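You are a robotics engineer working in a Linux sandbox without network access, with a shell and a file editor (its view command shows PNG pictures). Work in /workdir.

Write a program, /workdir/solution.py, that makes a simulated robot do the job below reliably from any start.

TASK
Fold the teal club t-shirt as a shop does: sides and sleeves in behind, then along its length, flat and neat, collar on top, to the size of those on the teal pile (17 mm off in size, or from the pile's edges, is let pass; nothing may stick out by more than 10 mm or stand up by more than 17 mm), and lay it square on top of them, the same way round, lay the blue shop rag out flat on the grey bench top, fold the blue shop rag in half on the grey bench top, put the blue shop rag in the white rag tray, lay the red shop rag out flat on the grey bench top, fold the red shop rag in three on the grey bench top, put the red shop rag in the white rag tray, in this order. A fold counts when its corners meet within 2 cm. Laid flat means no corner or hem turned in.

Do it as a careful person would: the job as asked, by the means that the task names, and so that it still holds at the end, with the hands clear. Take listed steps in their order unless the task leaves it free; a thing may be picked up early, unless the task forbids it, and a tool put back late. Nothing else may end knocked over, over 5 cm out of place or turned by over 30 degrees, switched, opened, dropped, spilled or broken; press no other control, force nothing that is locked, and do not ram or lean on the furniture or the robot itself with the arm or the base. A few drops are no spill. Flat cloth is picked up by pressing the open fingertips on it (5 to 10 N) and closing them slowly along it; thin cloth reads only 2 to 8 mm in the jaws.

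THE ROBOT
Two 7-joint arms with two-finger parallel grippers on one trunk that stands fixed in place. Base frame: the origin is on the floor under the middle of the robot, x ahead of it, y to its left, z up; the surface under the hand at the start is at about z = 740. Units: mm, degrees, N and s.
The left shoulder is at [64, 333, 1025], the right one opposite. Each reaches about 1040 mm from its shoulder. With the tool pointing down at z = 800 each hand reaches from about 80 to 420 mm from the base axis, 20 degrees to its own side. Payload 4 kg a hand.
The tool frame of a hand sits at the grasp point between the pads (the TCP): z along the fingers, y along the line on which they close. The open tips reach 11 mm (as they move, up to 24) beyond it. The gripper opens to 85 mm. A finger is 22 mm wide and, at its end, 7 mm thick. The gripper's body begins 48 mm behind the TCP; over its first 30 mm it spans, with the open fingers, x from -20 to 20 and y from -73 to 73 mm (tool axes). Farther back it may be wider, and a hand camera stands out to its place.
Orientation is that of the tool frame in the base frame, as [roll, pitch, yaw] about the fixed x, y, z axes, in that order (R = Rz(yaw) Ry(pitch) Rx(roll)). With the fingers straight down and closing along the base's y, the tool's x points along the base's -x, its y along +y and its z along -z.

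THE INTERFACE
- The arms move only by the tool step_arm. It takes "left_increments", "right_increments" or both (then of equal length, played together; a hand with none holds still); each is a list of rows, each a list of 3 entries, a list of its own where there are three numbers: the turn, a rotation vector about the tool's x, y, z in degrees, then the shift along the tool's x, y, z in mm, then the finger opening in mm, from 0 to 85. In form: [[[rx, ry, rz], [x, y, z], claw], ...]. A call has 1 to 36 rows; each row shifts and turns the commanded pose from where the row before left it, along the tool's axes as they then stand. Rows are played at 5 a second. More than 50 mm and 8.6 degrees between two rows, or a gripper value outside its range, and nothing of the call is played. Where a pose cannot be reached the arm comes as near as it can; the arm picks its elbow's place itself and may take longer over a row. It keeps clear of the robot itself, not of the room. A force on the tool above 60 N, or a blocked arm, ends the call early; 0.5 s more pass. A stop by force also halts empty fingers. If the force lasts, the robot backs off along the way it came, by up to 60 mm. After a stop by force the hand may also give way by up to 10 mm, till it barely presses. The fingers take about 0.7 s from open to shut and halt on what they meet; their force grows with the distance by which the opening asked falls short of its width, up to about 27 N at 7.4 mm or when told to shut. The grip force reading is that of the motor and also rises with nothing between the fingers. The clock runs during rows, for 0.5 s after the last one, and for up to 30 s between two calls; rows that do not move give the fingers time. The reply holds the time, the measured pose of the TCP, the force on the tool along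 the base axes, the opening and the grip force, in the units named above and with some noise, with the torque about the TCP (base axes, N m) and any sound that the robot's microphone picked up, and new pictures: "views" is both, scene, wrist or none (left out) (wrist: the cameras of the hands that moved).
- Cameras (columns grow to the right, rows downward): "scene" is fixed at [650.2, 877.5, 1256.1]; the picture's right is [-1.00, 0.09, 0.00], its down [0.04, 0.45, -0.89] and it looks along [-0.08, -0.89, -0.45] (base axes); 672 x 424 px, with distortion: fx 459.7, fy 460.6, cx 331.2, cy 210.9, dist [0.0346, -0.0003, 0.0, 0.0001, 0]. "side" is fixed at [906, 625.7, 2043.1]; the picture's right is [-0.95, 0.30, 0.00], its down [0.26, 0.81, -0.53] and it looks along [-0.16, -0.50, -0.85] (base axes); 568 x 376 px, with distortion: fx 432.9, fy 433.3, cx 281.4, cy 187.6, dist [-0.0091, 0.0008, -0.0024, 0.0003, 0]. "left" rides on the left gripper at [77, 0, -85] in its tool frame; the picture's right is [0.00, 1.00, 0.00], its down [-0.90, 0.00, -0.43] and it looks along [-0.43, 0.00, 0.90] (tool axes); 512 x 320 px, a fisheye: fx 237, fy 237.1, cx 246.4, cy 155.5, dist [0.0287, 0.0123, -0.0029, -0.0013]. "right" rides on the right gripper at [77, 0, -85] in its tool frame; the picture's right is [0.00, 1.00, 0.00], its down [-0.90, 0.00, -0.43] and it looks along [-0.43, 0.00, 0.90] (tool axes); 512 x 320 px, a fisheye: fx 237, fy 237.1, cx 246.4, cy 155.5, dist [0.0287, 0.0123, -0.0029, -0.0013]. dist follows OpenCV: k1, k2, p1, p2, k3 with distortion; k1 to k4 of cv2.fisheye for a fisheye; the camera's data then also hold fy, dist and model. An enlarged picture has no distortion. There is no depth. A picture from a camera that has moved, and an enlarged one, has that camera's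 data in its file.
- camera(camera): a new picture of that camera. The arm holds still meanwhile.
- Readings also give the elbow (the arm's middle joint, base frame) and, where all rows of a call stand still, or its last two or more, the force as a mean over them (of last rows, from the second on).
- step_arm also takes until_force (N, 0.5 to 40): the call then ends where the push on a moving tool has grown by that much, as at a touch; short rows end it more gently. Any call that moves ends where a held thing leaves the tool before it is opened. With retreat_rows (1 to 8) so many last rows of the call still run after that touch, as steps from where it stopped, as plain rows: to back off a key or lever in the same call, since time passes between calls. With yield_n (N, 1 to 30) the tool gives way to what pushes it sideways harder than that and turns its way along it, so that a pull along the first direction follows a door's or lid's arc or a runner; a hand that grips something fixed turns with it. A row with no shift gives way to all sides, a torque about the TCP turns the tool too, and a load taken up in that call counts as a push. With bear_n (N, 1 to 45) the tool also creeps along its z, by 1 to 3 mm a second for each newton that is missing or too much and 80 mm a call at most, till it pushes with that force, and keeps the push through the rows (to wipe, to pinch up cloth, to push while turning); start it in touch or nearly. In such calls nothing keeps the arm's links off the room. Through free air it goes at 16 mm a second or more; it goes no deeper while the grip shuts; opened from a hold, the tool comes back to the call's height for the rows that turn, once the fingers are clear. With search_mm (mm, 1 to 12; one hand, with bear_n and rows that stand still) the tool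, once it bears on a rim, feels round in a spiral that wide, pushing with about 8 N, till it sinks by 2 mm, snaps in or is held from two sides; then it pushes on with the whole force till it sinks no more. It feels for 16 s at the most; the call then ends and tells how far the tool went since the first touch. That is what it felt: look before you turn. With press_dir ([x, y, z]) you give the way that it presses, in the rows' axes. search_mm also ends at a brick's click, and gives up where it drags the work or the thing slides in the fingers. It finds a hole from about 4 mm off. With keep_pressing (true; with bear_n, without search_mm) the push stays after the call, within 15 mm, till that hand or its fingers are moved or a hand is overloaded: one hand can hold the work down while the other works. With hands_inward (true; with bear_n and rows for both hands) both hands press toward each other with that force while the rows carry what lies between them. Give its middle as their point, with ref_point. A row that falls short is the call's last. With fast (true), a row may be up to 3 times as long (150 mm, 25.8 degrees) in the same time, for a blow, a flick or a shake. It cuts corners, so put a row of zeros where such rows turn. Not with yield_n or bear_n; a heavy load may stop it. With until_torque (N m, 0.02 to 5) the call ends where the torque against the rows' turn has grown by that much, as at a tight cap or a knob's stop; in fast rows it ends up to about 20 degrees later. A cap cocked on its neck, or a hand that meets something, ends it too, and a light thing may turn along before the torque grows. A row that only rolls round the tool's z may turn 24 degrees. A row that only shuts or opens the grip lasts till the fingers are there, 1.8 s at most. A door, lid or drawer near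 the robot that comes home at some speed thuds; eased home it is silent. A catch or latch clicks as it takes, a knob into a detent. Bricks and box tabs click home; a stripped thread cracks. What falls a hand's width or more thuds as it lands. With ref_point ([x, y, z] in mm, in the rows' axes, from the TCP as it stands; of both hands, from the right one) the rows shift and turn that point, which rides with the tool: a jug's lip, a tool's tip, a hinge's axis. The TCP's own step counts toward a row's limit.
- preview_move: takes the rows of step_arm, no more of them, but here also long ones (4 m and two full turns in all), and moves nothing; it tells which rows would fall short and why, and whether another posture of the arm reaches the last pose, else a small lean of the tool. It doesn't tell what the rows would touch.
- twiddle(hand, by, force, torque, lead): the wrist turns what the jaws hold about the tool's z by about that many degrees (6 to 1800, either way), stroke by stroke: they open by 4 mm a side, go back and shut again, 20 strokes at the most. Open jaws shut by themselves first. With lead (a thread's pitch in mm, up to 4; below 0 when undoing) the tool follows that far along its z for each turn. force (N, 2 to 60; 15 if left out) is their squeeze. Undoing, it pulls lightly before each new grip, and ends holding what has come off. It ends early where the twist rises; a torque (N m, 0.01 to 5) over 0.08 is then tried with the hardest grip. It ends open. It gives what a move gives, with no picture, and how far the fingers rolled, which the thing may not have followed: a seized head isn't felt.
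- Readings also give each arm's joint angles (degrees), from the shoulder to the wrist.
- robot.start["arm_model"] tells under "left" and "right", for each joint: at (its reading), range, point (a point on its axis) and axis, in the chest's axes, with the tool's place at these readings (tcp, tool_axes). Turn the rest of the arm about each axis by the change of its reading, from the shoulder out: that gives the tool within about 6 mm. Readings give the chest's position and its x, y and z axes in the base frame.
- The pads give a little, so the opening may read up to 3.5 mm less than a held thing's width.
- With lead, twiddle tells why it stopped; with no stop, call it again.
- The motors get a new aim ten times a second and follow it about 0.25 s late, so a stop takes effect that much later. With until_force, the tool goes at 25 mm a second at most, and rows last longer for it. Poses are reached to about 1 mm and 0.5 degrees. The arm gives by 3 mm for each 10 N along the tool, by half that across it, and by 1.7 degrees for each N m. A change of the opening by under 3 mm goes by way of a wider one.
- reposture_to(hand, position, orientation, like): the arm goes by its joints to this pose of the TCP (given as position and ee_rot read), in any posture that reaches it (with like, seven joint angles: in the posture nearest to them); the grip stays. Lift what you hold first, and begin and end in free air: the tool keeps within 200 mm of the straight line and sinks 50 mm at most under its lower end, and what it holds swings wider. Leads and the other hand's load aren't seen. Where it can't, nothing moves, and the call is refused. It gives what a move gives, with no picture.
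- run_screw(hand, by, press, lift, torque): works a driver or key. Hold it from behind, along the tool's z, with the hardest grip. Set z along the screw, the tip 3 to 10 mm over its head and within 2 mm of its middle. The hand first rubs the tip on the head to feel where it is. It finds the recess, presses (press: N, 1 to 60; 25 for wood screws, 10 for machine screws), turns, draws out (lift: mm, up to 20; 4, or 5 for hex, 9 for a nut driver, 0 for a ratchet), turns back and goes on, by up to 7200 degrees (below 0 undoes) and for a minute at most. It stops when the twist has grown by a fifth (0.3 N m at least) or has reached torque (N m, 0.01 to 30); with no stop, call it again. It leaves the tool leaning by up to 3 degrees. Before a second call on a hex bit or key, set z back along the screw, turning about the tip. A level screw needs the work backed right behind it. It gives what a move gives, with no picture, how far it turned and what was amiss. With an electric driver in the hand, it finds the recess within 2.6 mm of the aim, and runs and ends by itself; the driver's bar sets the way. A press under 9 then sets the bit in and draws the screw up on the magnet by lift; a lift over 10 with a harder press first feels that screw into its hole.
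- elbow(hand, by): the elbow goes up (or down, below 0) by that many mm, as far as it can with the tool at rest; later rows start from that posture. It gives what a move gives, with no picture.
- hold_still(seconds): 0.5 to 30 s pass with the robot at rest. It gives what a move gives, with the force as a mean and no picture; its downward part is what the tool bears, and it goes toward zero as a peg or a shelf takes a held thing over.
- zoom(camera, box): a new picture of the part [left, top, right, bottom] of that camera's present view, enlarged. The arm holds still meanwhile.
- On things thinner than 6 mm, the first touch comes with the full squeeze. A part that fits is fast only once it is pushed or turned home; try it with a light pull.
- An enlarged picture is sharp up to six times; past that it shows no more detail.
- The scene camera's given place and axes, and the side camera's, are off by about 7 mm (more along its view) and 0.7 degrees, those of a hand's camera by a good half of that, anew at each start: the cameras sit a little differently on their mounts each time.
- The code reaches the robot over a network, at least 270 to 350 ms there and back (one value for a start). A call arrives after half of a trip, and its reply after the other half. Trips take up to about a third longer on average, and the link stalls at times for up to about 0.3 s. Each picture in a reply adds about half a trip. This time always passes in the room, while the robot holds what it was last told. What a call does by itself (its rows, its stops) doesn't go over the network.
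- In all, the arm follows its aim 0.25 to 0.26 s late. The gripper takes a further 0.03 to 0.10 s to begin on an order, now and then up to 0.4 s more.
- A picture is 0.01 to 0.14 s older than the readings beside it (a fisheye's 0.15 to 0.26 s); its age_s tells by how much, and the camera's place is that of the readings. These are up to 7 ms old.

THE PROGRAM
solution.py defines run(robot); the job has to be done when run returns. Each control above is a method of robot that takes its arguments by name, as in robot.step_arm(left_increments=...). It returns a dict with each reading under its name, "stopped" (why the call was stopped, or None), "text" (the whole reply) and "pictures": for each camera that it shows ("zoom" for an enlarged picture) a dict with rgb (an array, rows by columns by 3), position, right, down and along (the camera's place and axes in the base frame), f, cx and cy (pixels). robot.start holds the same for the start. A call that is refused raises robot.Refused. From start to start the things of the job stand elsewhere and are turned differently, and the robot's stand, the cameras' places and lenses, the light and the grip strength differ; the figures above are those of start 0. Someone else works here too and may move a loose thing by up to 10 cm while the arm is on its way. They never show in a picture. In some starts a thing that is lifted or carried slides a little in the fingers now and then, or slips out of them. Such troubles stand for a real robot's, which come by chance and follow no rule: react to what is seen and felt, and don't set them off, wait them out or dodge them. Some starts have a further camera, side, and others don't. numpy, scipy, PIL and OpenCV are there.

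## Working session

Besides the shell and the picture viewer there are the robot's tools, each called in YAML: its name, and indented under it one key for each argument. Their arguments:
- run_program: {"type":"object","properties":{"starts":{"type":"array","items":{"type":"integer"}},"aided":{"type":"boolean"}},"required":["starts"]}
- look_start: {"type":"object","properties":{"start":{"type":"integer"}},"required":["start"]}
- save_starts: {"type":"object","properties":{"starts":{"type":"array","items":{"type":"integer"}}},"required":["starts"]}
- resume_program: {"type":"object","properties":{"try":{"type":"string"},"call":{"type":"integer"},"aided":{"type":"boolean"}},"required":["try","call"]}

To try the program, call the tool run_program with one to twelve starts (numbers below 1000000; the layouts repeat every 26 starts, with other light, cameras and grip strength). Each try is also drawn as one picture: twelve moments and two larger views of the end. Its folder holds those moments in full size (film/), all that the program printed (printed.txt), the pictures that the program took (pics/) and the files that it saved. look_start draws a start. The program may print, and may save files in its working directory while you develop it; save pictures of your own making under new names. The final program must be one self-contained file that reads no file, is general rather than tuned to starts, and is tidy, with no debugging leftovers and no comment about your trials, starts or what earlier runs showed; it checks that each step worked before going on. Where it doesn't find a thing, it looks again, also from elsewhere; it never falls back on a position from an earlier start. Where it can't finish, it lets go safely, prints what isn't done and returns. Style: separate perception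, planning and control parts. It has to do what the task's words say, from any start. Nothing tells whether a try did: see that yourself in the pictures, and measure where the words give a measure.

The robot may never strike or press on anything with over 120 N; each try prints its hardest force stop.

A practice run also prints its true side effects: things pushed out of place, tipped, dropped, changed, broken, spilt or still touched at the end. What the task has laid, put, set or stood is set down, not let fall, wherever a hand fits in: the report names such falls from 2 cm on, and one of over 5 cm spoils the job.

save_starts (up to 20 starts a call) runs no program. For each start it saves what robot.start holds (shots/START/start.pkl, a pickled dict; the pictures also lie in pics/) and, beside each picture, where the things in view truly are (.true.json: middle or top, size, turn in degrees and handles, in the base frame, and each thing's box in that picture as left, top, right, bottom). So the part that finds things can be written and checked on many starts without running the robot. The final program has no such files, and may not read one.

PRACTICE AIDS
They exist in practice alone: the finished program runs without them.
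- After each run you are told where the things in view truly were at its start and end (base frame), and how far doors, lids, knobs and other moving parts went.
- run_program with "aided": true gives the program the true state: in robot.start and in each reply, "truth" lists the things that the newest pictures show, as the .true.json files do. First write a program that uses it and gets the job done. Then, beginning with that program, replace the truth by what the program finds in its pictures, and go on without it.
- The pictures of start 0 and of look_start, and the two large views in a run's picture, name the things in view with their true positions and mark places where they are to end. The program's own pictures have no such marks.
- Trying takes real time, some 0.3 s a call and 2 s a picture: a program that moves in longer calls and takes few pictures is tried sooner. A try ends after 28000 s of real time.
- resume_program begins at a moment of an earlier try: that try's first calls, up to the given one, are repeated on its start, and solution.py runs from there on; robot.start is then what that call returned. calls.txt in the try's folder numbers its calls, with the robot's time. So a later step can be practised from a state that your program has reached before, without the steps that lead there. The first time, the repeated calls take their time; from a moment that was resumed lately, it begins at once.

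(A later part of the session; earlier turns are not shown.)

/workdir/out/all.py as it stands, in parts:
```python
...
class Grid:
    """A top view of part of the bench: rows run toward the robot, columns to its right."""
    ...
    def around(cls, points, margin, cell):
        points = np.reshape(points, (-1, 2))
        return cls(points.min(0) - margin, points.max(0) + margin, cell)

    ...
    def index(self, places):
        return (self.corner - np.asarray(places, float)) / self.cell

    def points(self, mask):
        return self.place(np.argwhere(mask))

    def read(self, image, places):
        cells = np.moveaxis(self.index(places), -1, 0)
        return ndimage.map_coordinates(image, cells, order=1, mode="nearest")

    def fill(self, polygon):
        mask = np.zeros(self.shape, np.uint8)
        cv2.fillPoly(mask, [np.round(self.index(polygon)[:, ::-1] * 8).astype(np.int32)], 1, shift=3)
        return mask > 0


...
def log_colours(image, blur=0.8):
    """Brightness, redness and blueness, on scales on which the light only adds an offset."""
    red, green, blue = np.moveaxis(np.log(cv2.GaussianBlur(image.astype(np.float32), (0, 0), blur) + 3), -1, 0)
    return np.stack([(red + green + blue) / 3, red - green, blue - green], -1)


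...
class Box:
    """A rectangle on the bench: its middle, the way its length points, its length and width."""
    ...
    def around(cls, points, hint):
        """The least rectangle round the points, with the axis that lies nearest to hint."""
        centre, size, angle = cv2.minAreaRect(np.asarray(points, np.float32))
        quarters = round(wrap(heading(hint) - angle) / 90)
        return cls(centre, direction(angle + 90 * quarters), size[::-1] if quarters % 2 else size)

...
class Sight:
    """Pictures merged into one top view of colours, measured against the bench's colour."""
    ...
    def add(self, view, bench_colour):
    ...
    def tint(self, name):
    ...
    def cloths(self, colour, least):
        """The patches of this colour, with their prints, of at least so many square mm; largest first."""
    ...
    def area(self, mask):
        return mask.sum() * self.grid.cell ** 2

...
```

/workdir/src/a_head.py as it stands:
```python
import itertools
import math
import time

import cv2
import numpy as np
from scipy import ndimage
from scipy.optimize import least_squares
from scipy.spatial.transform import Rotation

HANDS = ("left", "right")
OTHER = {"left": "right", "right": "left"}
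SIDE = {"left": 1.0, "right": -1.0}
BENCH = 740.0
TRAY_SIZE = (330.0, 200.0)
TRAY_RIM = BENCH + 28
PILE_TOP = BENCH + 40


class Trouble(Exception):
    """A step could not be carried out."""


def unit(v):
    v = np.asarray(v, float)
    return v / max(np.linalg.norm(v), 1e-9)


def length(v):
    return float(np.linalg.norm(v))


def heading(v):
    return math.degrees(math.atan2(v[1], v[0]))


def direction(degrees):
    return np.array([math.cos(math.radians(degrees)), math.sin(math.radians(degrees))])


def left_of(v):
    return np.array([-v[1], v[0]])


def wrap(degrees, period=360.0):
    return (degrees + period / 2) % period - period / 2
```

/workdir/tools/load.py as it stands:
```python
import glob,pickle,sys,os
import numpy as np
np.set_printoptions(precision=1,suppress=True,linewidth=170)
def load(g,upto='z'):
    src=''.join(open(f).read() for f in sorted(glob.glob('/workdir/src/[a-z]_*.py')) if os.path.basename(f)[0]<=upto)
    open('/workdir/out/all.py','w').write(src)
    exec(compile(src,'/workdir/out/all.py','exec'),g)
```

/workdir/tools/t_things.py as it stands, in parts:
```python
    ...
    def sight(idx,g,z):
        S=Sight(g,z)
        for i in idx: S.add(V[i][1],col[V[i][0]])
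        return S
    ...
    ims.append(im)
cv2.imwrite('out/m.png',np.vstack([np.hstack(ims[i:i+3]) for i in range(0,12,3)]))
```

```bash
cd /workdir; cat > src/f_fit.py <<'E'


# ======================================================================================
# Perception: how a cloth lies
# ======================================================================================
# A pattern is a cloth's outline when it lies flat. The shirt's points are (down from
# the collar, across from the middle); a rag's are measured from its middle.

SHIRT_HALF = [(14, 0), (11, 28), (0, 51), (9, 60), (45, 138), (110, 249), (189, 194), (163, 153), (178, 158), (431, 157)]
SHIRT = np.array(SHIRT_HALF + [(down, -across) for down, across in SHIRT_HALF[:0:-1]], float)
RAG_SIDE = 272.0
RAG = RAG_SIDE / 2 * np.array([(1, 1), (1, -1), (-1, -1), (-1, 1)], float)


def rotated(points, degrees):
    axis = direction(degrees)
    return np.asarray(points, float) @ np.array([axis, left_of(axis)])


class Lie:
    """A pattern on the bench; with a crease (bearing, offset), what lies beyond that line is folded over."""

    def __init__(self, pattern, x, y, angle, *crease):
        self.pattern, self.origin, self.angle = pattern, np.array([x, y], float), angle
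        self.normal, self.offset = (direction(crease[0]), crease[1]) if crease else (np.zeros(2), 1e4)
        self.creased = bool(crease)
        self.score = 0.0

    def spread(self, points):
        return self.origin + rotated(points, self.angle)

    def beyond(self, places):
        return (places - self.origin) @ self.normal - self.offset

    def mirror(self, places):
        return places - 2 * self.beyond(places)[..., None] * self.normal

    def over(self, point):
        return self.beyond(self.spread(point)) > 0

    def at(self, point):
        place = self.spread(point)
        return self.mirror(place) if self.over(point) else place

    def way(self, point, vector):
        """The direction on the bench that a direction of the pattern takes at a point."""
        return unit(self.at(np.add(point, unit(vector))) - self.at(point))

    def clearance(self, point):
        """How far a point keeps from the other layer."""
        if not self.creased:
            return 1e3
        twin = self.mirror(self.spread(point))
        return -cv2.pointPolygonTest(self.spread(self.pattern).astype(np.float32), tuple(twin), True)

    def shadow(self, grid):
        outline = self.spread(self.pattern)
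        if not self.creased:
            return grid.fill(outline)
        kept = Box(self.origin + self.normal * (self.offset - 400), self.normal, (800, 1600))
        return (grid.fill(outline) | grid.fill(self.mirror(outline))) & grid.fill(kept.outline())


class Shape:
    """A cloth's outline as seen from above."""

    def __init__(self, sight, mask):
        self.sight, self.grid, self.mask = sight, sight.grid, mask
        self.points = self.grid.points(mask)
        self.centre = self.points.mean(0)
        self.area = sight.area(mask)
        self.printed = sight.area(mask & sight.tint("pink")) > 150
        depth = ndimage.distance_transform_edt(mask) - ndimage.distance_transform_edt(~mask)
        self.depth = (depth - 0.5 * np.sign(depth)) * self.grid.cell
        cells = max(cv2.findContours(mask.astype(np.uint8), cv2.RETR_EXTERNAL, cv2.CHAIN_APPROX_NONE)[0], key=len)
        rim = self.grid.place(cells[:, 0, ::-1])
        way = np.concatenate([[0], np.cumsum(np.linalg.norm(np.diff(rim, axis=0), axis=1))])
        self.rim = np.stack([np.interp(np.arange(0, way[-1], 2.0), way, rim[:, i]) for i in range(2)], -1)

    def inside(self, places):
        """How far places lie within the outline."""
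        return self.grid.read(self.depth, np.reshape(places, (-1, 2))).reshape(np.shape(places)[:-1])

    def outward(self, place, radius=30.0):
        near = self.points[np.linalg.norm(self.points - place, axis=1) < radius]
        return unit(place - near.mean(0)) if len(near) else unit(place - self.centre)

    def tip(self, place, outward, radius):
        """The point near a place that stands out farthest in a direction."""
        gaps = np.linalg.norm(self.rim - place, axis=1)
        near = self.rim[gaps <= max(radius, gaps.min())]
        return near[(near @ outward).argmax()]

    def edge(self, place, outward, reach):
        """Where the outline crosses a line through a place."""
        line = place + np.arange(reach, -reach, -1.0)[:, None] * outward
        within = np.flatnonzero(self.inside(line) > 0)
        return line[within[0]] if len(within) else self.tip(place, outward, 0)

    def corners(self, widest=130.0):
        """The outline's corners, each with its angle."""
        before, after = np.roll(self.rim, 14, 0) - self.rim, np.roll(self.rim, -14, 0) - self.rim
        cosines = (before * after).sum(1) / np.maximum(np.linalg.norm(before, axis=1) * np.linalg.norm(after, axis=1), 1)
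        angles = np.where(self.inside(self.rim + (before + after) / 4) > 0, np.degrees(np.arccos(cosines.clip(-1, 1))), 180)
        sharpest = (angles == ndimage.minimum_filter1d(angles, 21, mode="wrap")) & (angles < widest)
        return list(zip(self.rim[sharpest], angles[sharpest]))

    def straight_sides(self):
        """Bearings and places of the longest straight sides of the convex hull."""
        hull = cv2.approxPolyDP(cv2.convexHull(self.rim.astype(np.float32)), 9, True)[:, 0].astype(float)
        sides = sorted(zip(hull, np.roll(hull, 1, 0)), key=lambda side: -length(side[0] - side[1]))[:4]
        normals = [left_of(unit(a - b)) for a, b in sides]
        return [(heading(n * np.sign(n @ (a - self.centre))), (a + b) / 2) for n, (a, b) in zip(normals, sides)]

    def fit(self, pattern):
        """The pattern laid flat and the pattern with one crease that cover this outline best."""
        grid = Grid.around(self.rim, 60, 3.0)
        mask = self.inside(grid.places()) > 0

        def overlap(values):
            shadow = Lie(pattern, *values).shadow(grid)
            return np.count_nonzero(shadow & mask) / np.count_nonzero(shadow | mask)

        def refined(guesses, count):
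            tries = []
            for guess in sorted(guesses, key=overlap, reverse=True)[:count]:
                steps = np.diag([10.0, 10.0, 4.0, 4.0, 10.0][:len(guess)])
                tries.append(minimize(lambda v: -overlap(v), guess, method="Nelder-Mead", options={
                    "initial_simplex": np.vstack([guess, guess + steps]), "xatol": 0.4, "fatol": 1e-3}))
            best = min(tries, key=lambda result: result.fun)
            lie = Lie(pattern, *best.x)
            lie.score = -best.fun
            return lie

        angles = range(0, 90 if pattern is RAG else 360, 8)
        stamp = Grid.around([(0, 0)], np.linalg.norm(pattern, axis=1).max() + 8, 8.0)
        stamps = [stamp.fill(rotated(pattern, angle)).astype(np.float32) for angle in angles]
        middle = np.argwhere(stamps[0]).mean(0)
        flat = [np.array([*(self.centre - rotated(stamp.place(middle), angle)), angle]) for angle in angles]
        creased = []
        wide = Grid.around(self.centre, 600, 8.0)
        for bearing, place in self.straight_sides():
            normal = direction(bearing)
            places = wide.places()
            places -= 2 * np.maximum((places - place) @ normal, 0)[..., None] * normal
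            unfolded = (self.inside(places) > 0).astype(np.float32)
            for angle, shape in zip(angles, stamps):
                cover = cv2.filter2D(unfolded, -1, shape, borderType=cv2.BORDER_CONSTANT)
                origin = wide.place(np.unravel_index(cover.argmax(), cover.shape))
                creased.append(np.array([*origin, angle, bearing, (place - origin) @ normal]))
        return refined(flat, 3), refined(creased, 8)
E
sed -i 's/from scipy.optimize import least_squares/from scipy.optimize import least_squares, minimize/' src/a_head.py
cat > tools/t_fit.py <<'E'
from load import *
load(globals())
ims=[]
def poly(im,g,P,col=(0,255,255)): cv2.polylines(im,[(g.index(P)[:,::-1]*8).astype(np.int32)],True,col,1,cv2.LINE_AA,3)
L=[('006',s,k,'teal') for s,k in((0,2),(0,3),(0,4),(2,3),(2,4),(5,3))]+[('007',s,k,'teal') for s in(0,2,5,7) for k in(3,4,5)]+[('006',s,k,c) for s,k,c in((6,2,'blue'),(6,3,'blue'),(6,4,'blue'),(7,2,'blue'),(7,3,'blue'),(7,5,'blue'),(9,2,'red'),(9,3,'red'),(10,2,'red'),(10,3,'red'),(10,4,'red'),(10,5,'red'))]
for r,s,k,c in L:
    im=cv2.imread(f'runs/{r}_start{s}/o0{k}.png');g=Grid((200,-400),(900,500),1.);S=Sight(g,BENCH)
    col=log_colours(im[:,:,::-1]);S.merit=(im.max(2)>0)*1.;S.colours=col-np.median(col[S.merit>0],0)
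    m=min(S.cloths(c,8000),key=lambda m:length(g.points(m).mean(0)-(500,0)));sh=Shape(S,m)
    t=time.time();a,b=sh.fit(SHIRT if c=='teal' else RAG);t=time.time()-t
    lie=b if b.score>a.score+0.03 else a
    P=lie.spread(lie.pattern);poly(im,g,P)
    if lie.creased: poly(im,g,lie.mirror(P),(255,0,255))
    for p,an in sh.corners(): cv2.putText(im,'%d'%an,tuple(int(v) for v in g.index(p)[::-1]),0,0.8,(255,255,255),2)
    cv2.putText(im,'%.2f %.2f %.1fs %s'%(a.score,b.score,t,sh.printed),(10,40),0,1.2,(255,255,255),2)
    ims.append(cv2.resize(im,None,fx=.37,fy=.37,interpolation=cv2.INTER_AREA))
cv2.imwrite('out/m.png',np.vstack([np.hstack(ims[i:i+6]) for i in range(0,30,6)]))
E
python3 tools/t_fit.py
```

```text
(no output)
```

View /workdir/out/m.png

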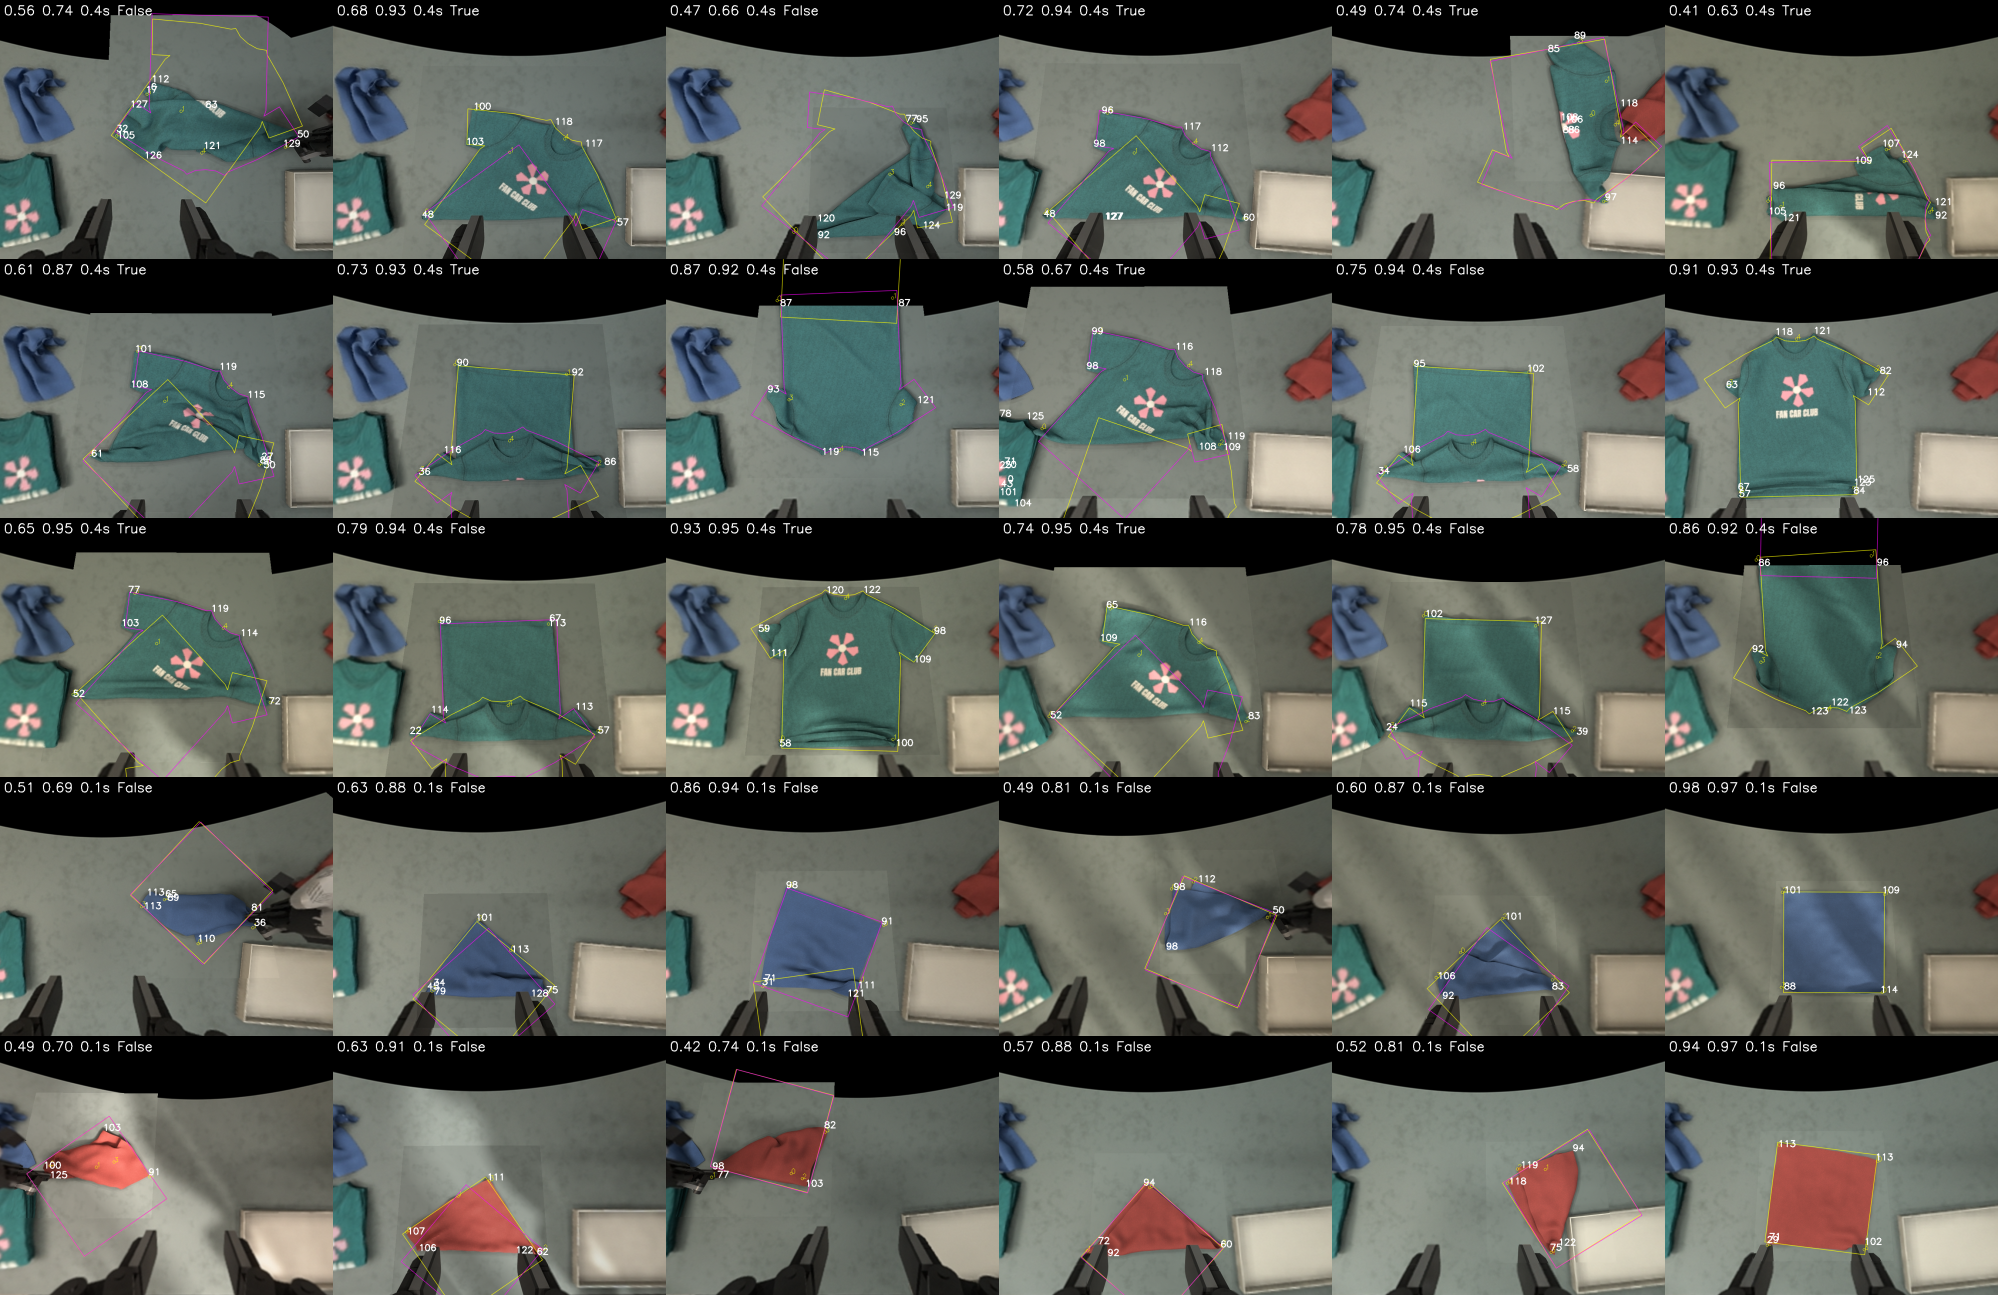

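```bash
cd /workdir; python3 - <<'E'
import cv2,numpy as np
a=[cv2.imread(f)[330:680,230:680] for f in('runs/007_start5/o05.png','runs/007_start2/o05.png','runs/006_start6/o05.png','runs/006_start10/o05.png')]
cv2.imwrite('out/m.png',cv2.resize(np.vstack([np.hstack(a[:2]),np.hstack(a[2:])]),None,fx=1.7,fy=1.7,interpolation=cv2.INTER_CUBIC))
E
```

```text
(no output)
```

View /workdir/out/m.png

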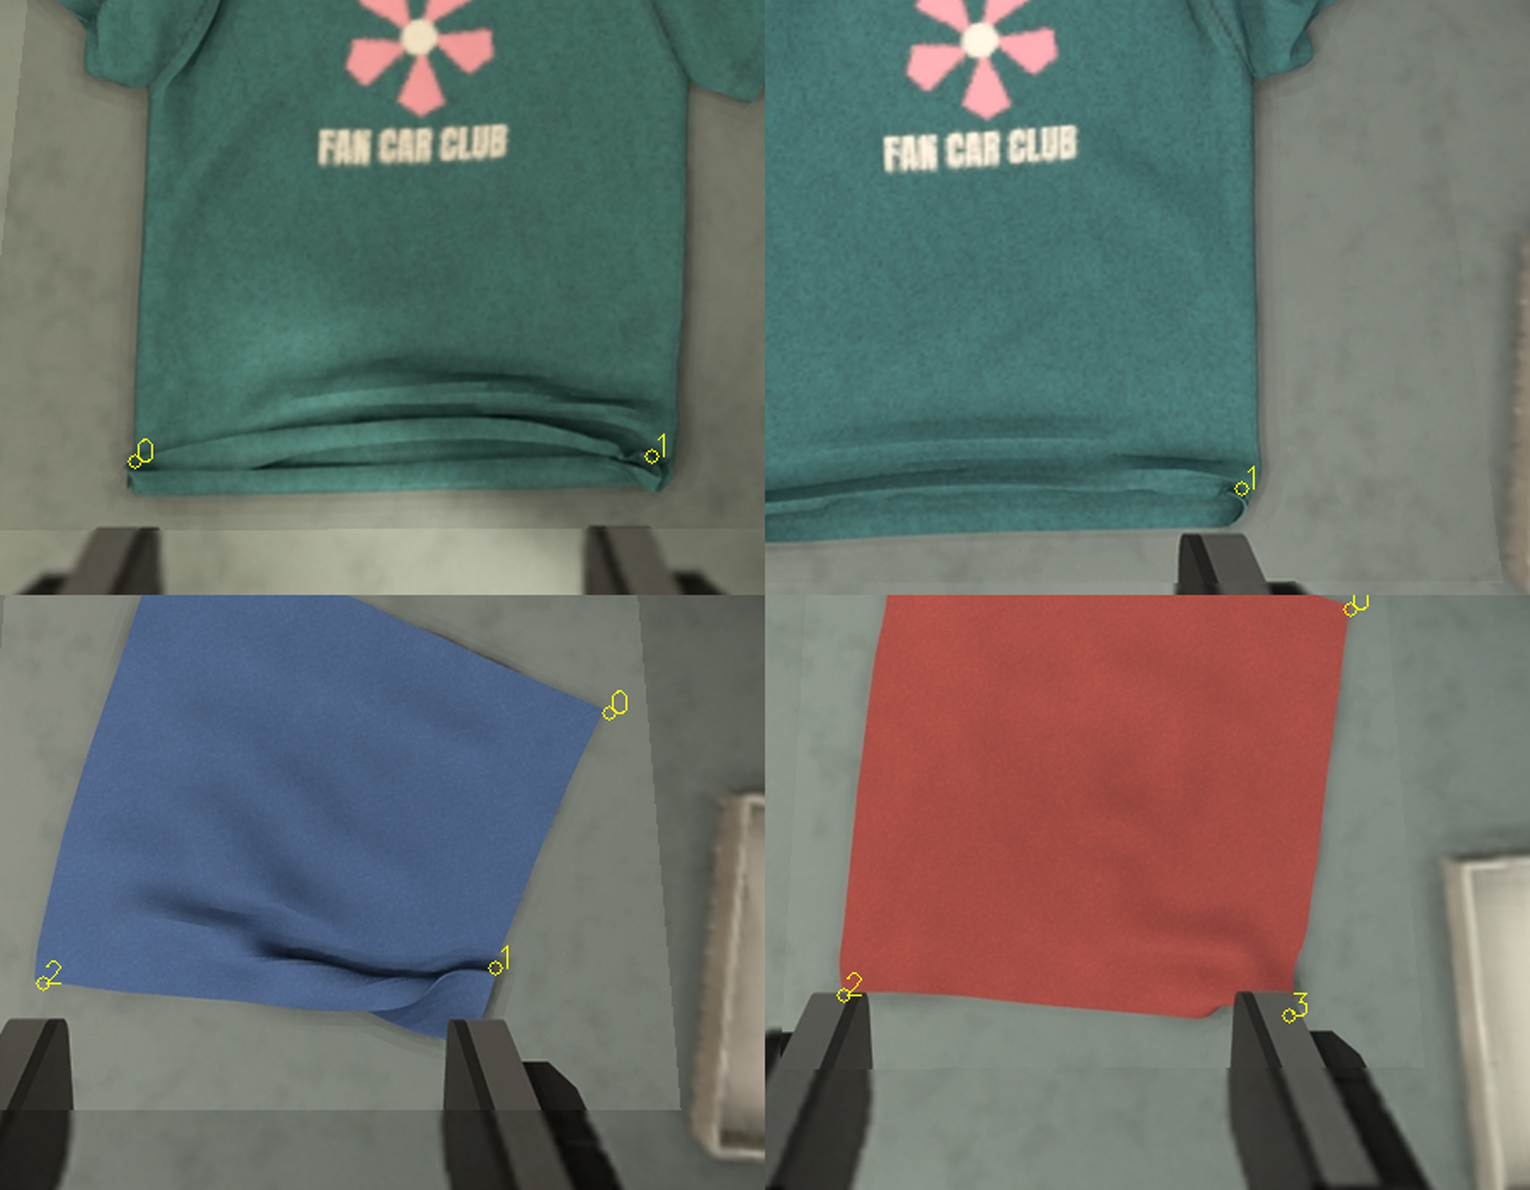

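```bash
cd /workdir; cut -c1-300 runs/006_start7/log.txt | tail -16; cut -c1-400 runs/006_start4/log.txt | tail -22 | head -12;  grep -h "left the tool" runs/00*/log.txt | cut -c1-400
```

```text
  #38 camera {'camera': 'left'}  real 1.1 t None taken
T two1 [[604.0, 186.0, 741.0], [584.0, -88.0, 741.0], [314.0, -63.0, 744.0], [331.0, 196.0, 741.0]] None 0.97 753.0
  #39 zoom {'camera': 'left', 'box': [174, 54, 318, 196]}  real 0.9 t None 3.25 times; it has an f, cx and cy of its own
pair (3, 0) [array([340.4, 185.6]), array([593.8, 176.5])]
  #40 step_arm 17  real 3.0 t 136.1 l [341.3, 184.1, 773.8] F[0.7, -0.1, 0.7] w44.8 g0.1 r [585.6, 178.5, 777.7] F[0.3, -0.5, 0.4] w45.3 g0.1
  #41 step_arm 14 {'bear_n': 7} real 8.5 t 141.5 l [342.7, 183.8, 765.3] F[0.0, -1.6, 8.0] w2.0 g39.2 r [589.5, 178.9, 766.8] F[0.3, -0.9, 7.2] w2.4 g38.7
  #42 step_arm 15  real 8.6 t 145.4 l [618.5, 163.5, 1055.3] F[0.2, 0.4, 0.0] w2.0 g38.9 r [620.1, -64.0, 1054.8] F[0.2, 0.2, -0.2] w2.4 g39.0
  #43 step_arm 23 {'until_force': 2} real 3.6 t 147.4 l [621.3, 182.9, 1056.4] F[-0.5, -1.7, -0.1] w2.0 g39.5 r [619.8, -81.7, 1055.0] F[0.1, 1.6, 0.1] w2.4 g38.2 stopped in row 6 (left hand): the force on the tool changed by as much as was asked; the commanded pose now lies on the row's line, as fa
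span 256.6042516665218
  #44 step_arm 14  real 8.3 t 151.3 l [351.2, 179.9, 779.0] F[-0.2, 0.7, 0.5] w2.0 g38.2 r [349.8, -76.6, 776.1] F[-0.1, -0.8, 3.6] w2.4 g38.5
  #45 camera {'camera': 'scene'}  real 1.4 t None taken
  #46 step_arm 7  real 3.3 t 154.2 l [349.9, 181.4, 855.4] F[0.0, -0.6, 0.5] w50.3 g0.0 r [350.0, -77.3, 855.0] F[0.1, -0.3, -0.7] w49.6 g0.0
  #47 step_arm 14  real 2.1 t 158.2 l [446.8, 49.1, 1159.4] F[-0.5, 0.7, 0.1] w50.3 g0.0 r [401.7, -381.9, 1081.1] F[-0.3, -0.3, -0.5] w49.6 g0.1
  #48 camera {'camera': 'left'}  real 0.8 t None taken
T end [[319.0, -87.0, 757.0], [583.0, -93.0, 741.0], [589.0, 183.0, 749.0], [332.0, 186.0, 760.0]] None 0.98 760.0
  #49 zoom {'camera': 'left', 'box': [178, 57, 319, 196]}  real 0.8 t None 3.34 times; it has an f, cx and cy of its own
T second [[533.0, 264.0, 746.0], [524.0, 118.0, 742.0], [497.0, -178.0, 765.0], [619.0, 196.0, 741.0]] [541.0, 40.0, 742.0] 0.38 796.0
  #17 zoom {'camera': 'left', 'box': [221, 25, 437, 150]}  real 3.7 t None 1.72 times; it has an f, cx and cy of its own
  #18 step_arm 15  real 20.1 t 61.5 l [520.5, 229.1, 776.1] F[0.5, 0.6, -0.4] w45.4 g0.1
  #19 step_arm 14 {'bear_n': 7} real 32.7 t 67.4 l [522.4, 229.0, 767.1] F[0.2, -0.4, 6.7] w4.4 g30.0
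  #20 step_arm 9  real 19.9 t 71.0 l [603.1, 283.5, 1086.8] F[0.2, -0.1, -0.4] w4.4 g29.5 r [599.2, -86.4, 1089.3] F[-0.3, 0.5, -0.7] w3.3 g29.9
  #21 step_arm 23 {'until_force': 2} real 15.4 t 74.1 l [601.2, 326.1, 1087.8] F[-0.7, -1.5, -0.3] w4.4 g29.4 r [600.7, -128.2, 1090.1] F[-0.2, 2.3, 0.3] w3.8 g29.9 stopped in row 11 (right hand): the force on the tool changed by as much as was asked; the commanded pose now lies on the row's line, as far along as 
span 446.30027514849695
  #22 step_arm 15  real 20.7 t 78.2 l [329.6, 323.5, 773.5] F[-0.6, 0.0, 0.4] w4.4 g30.3 r [337.9, -118.6, 791.8] F[9.0, 1.6, 35.6] w3.8 g29.5
Traceback (most recent call last):
  File "solution.py", line 491, in run
    try: main(robot)
         ~~~~^^^^^^^
```

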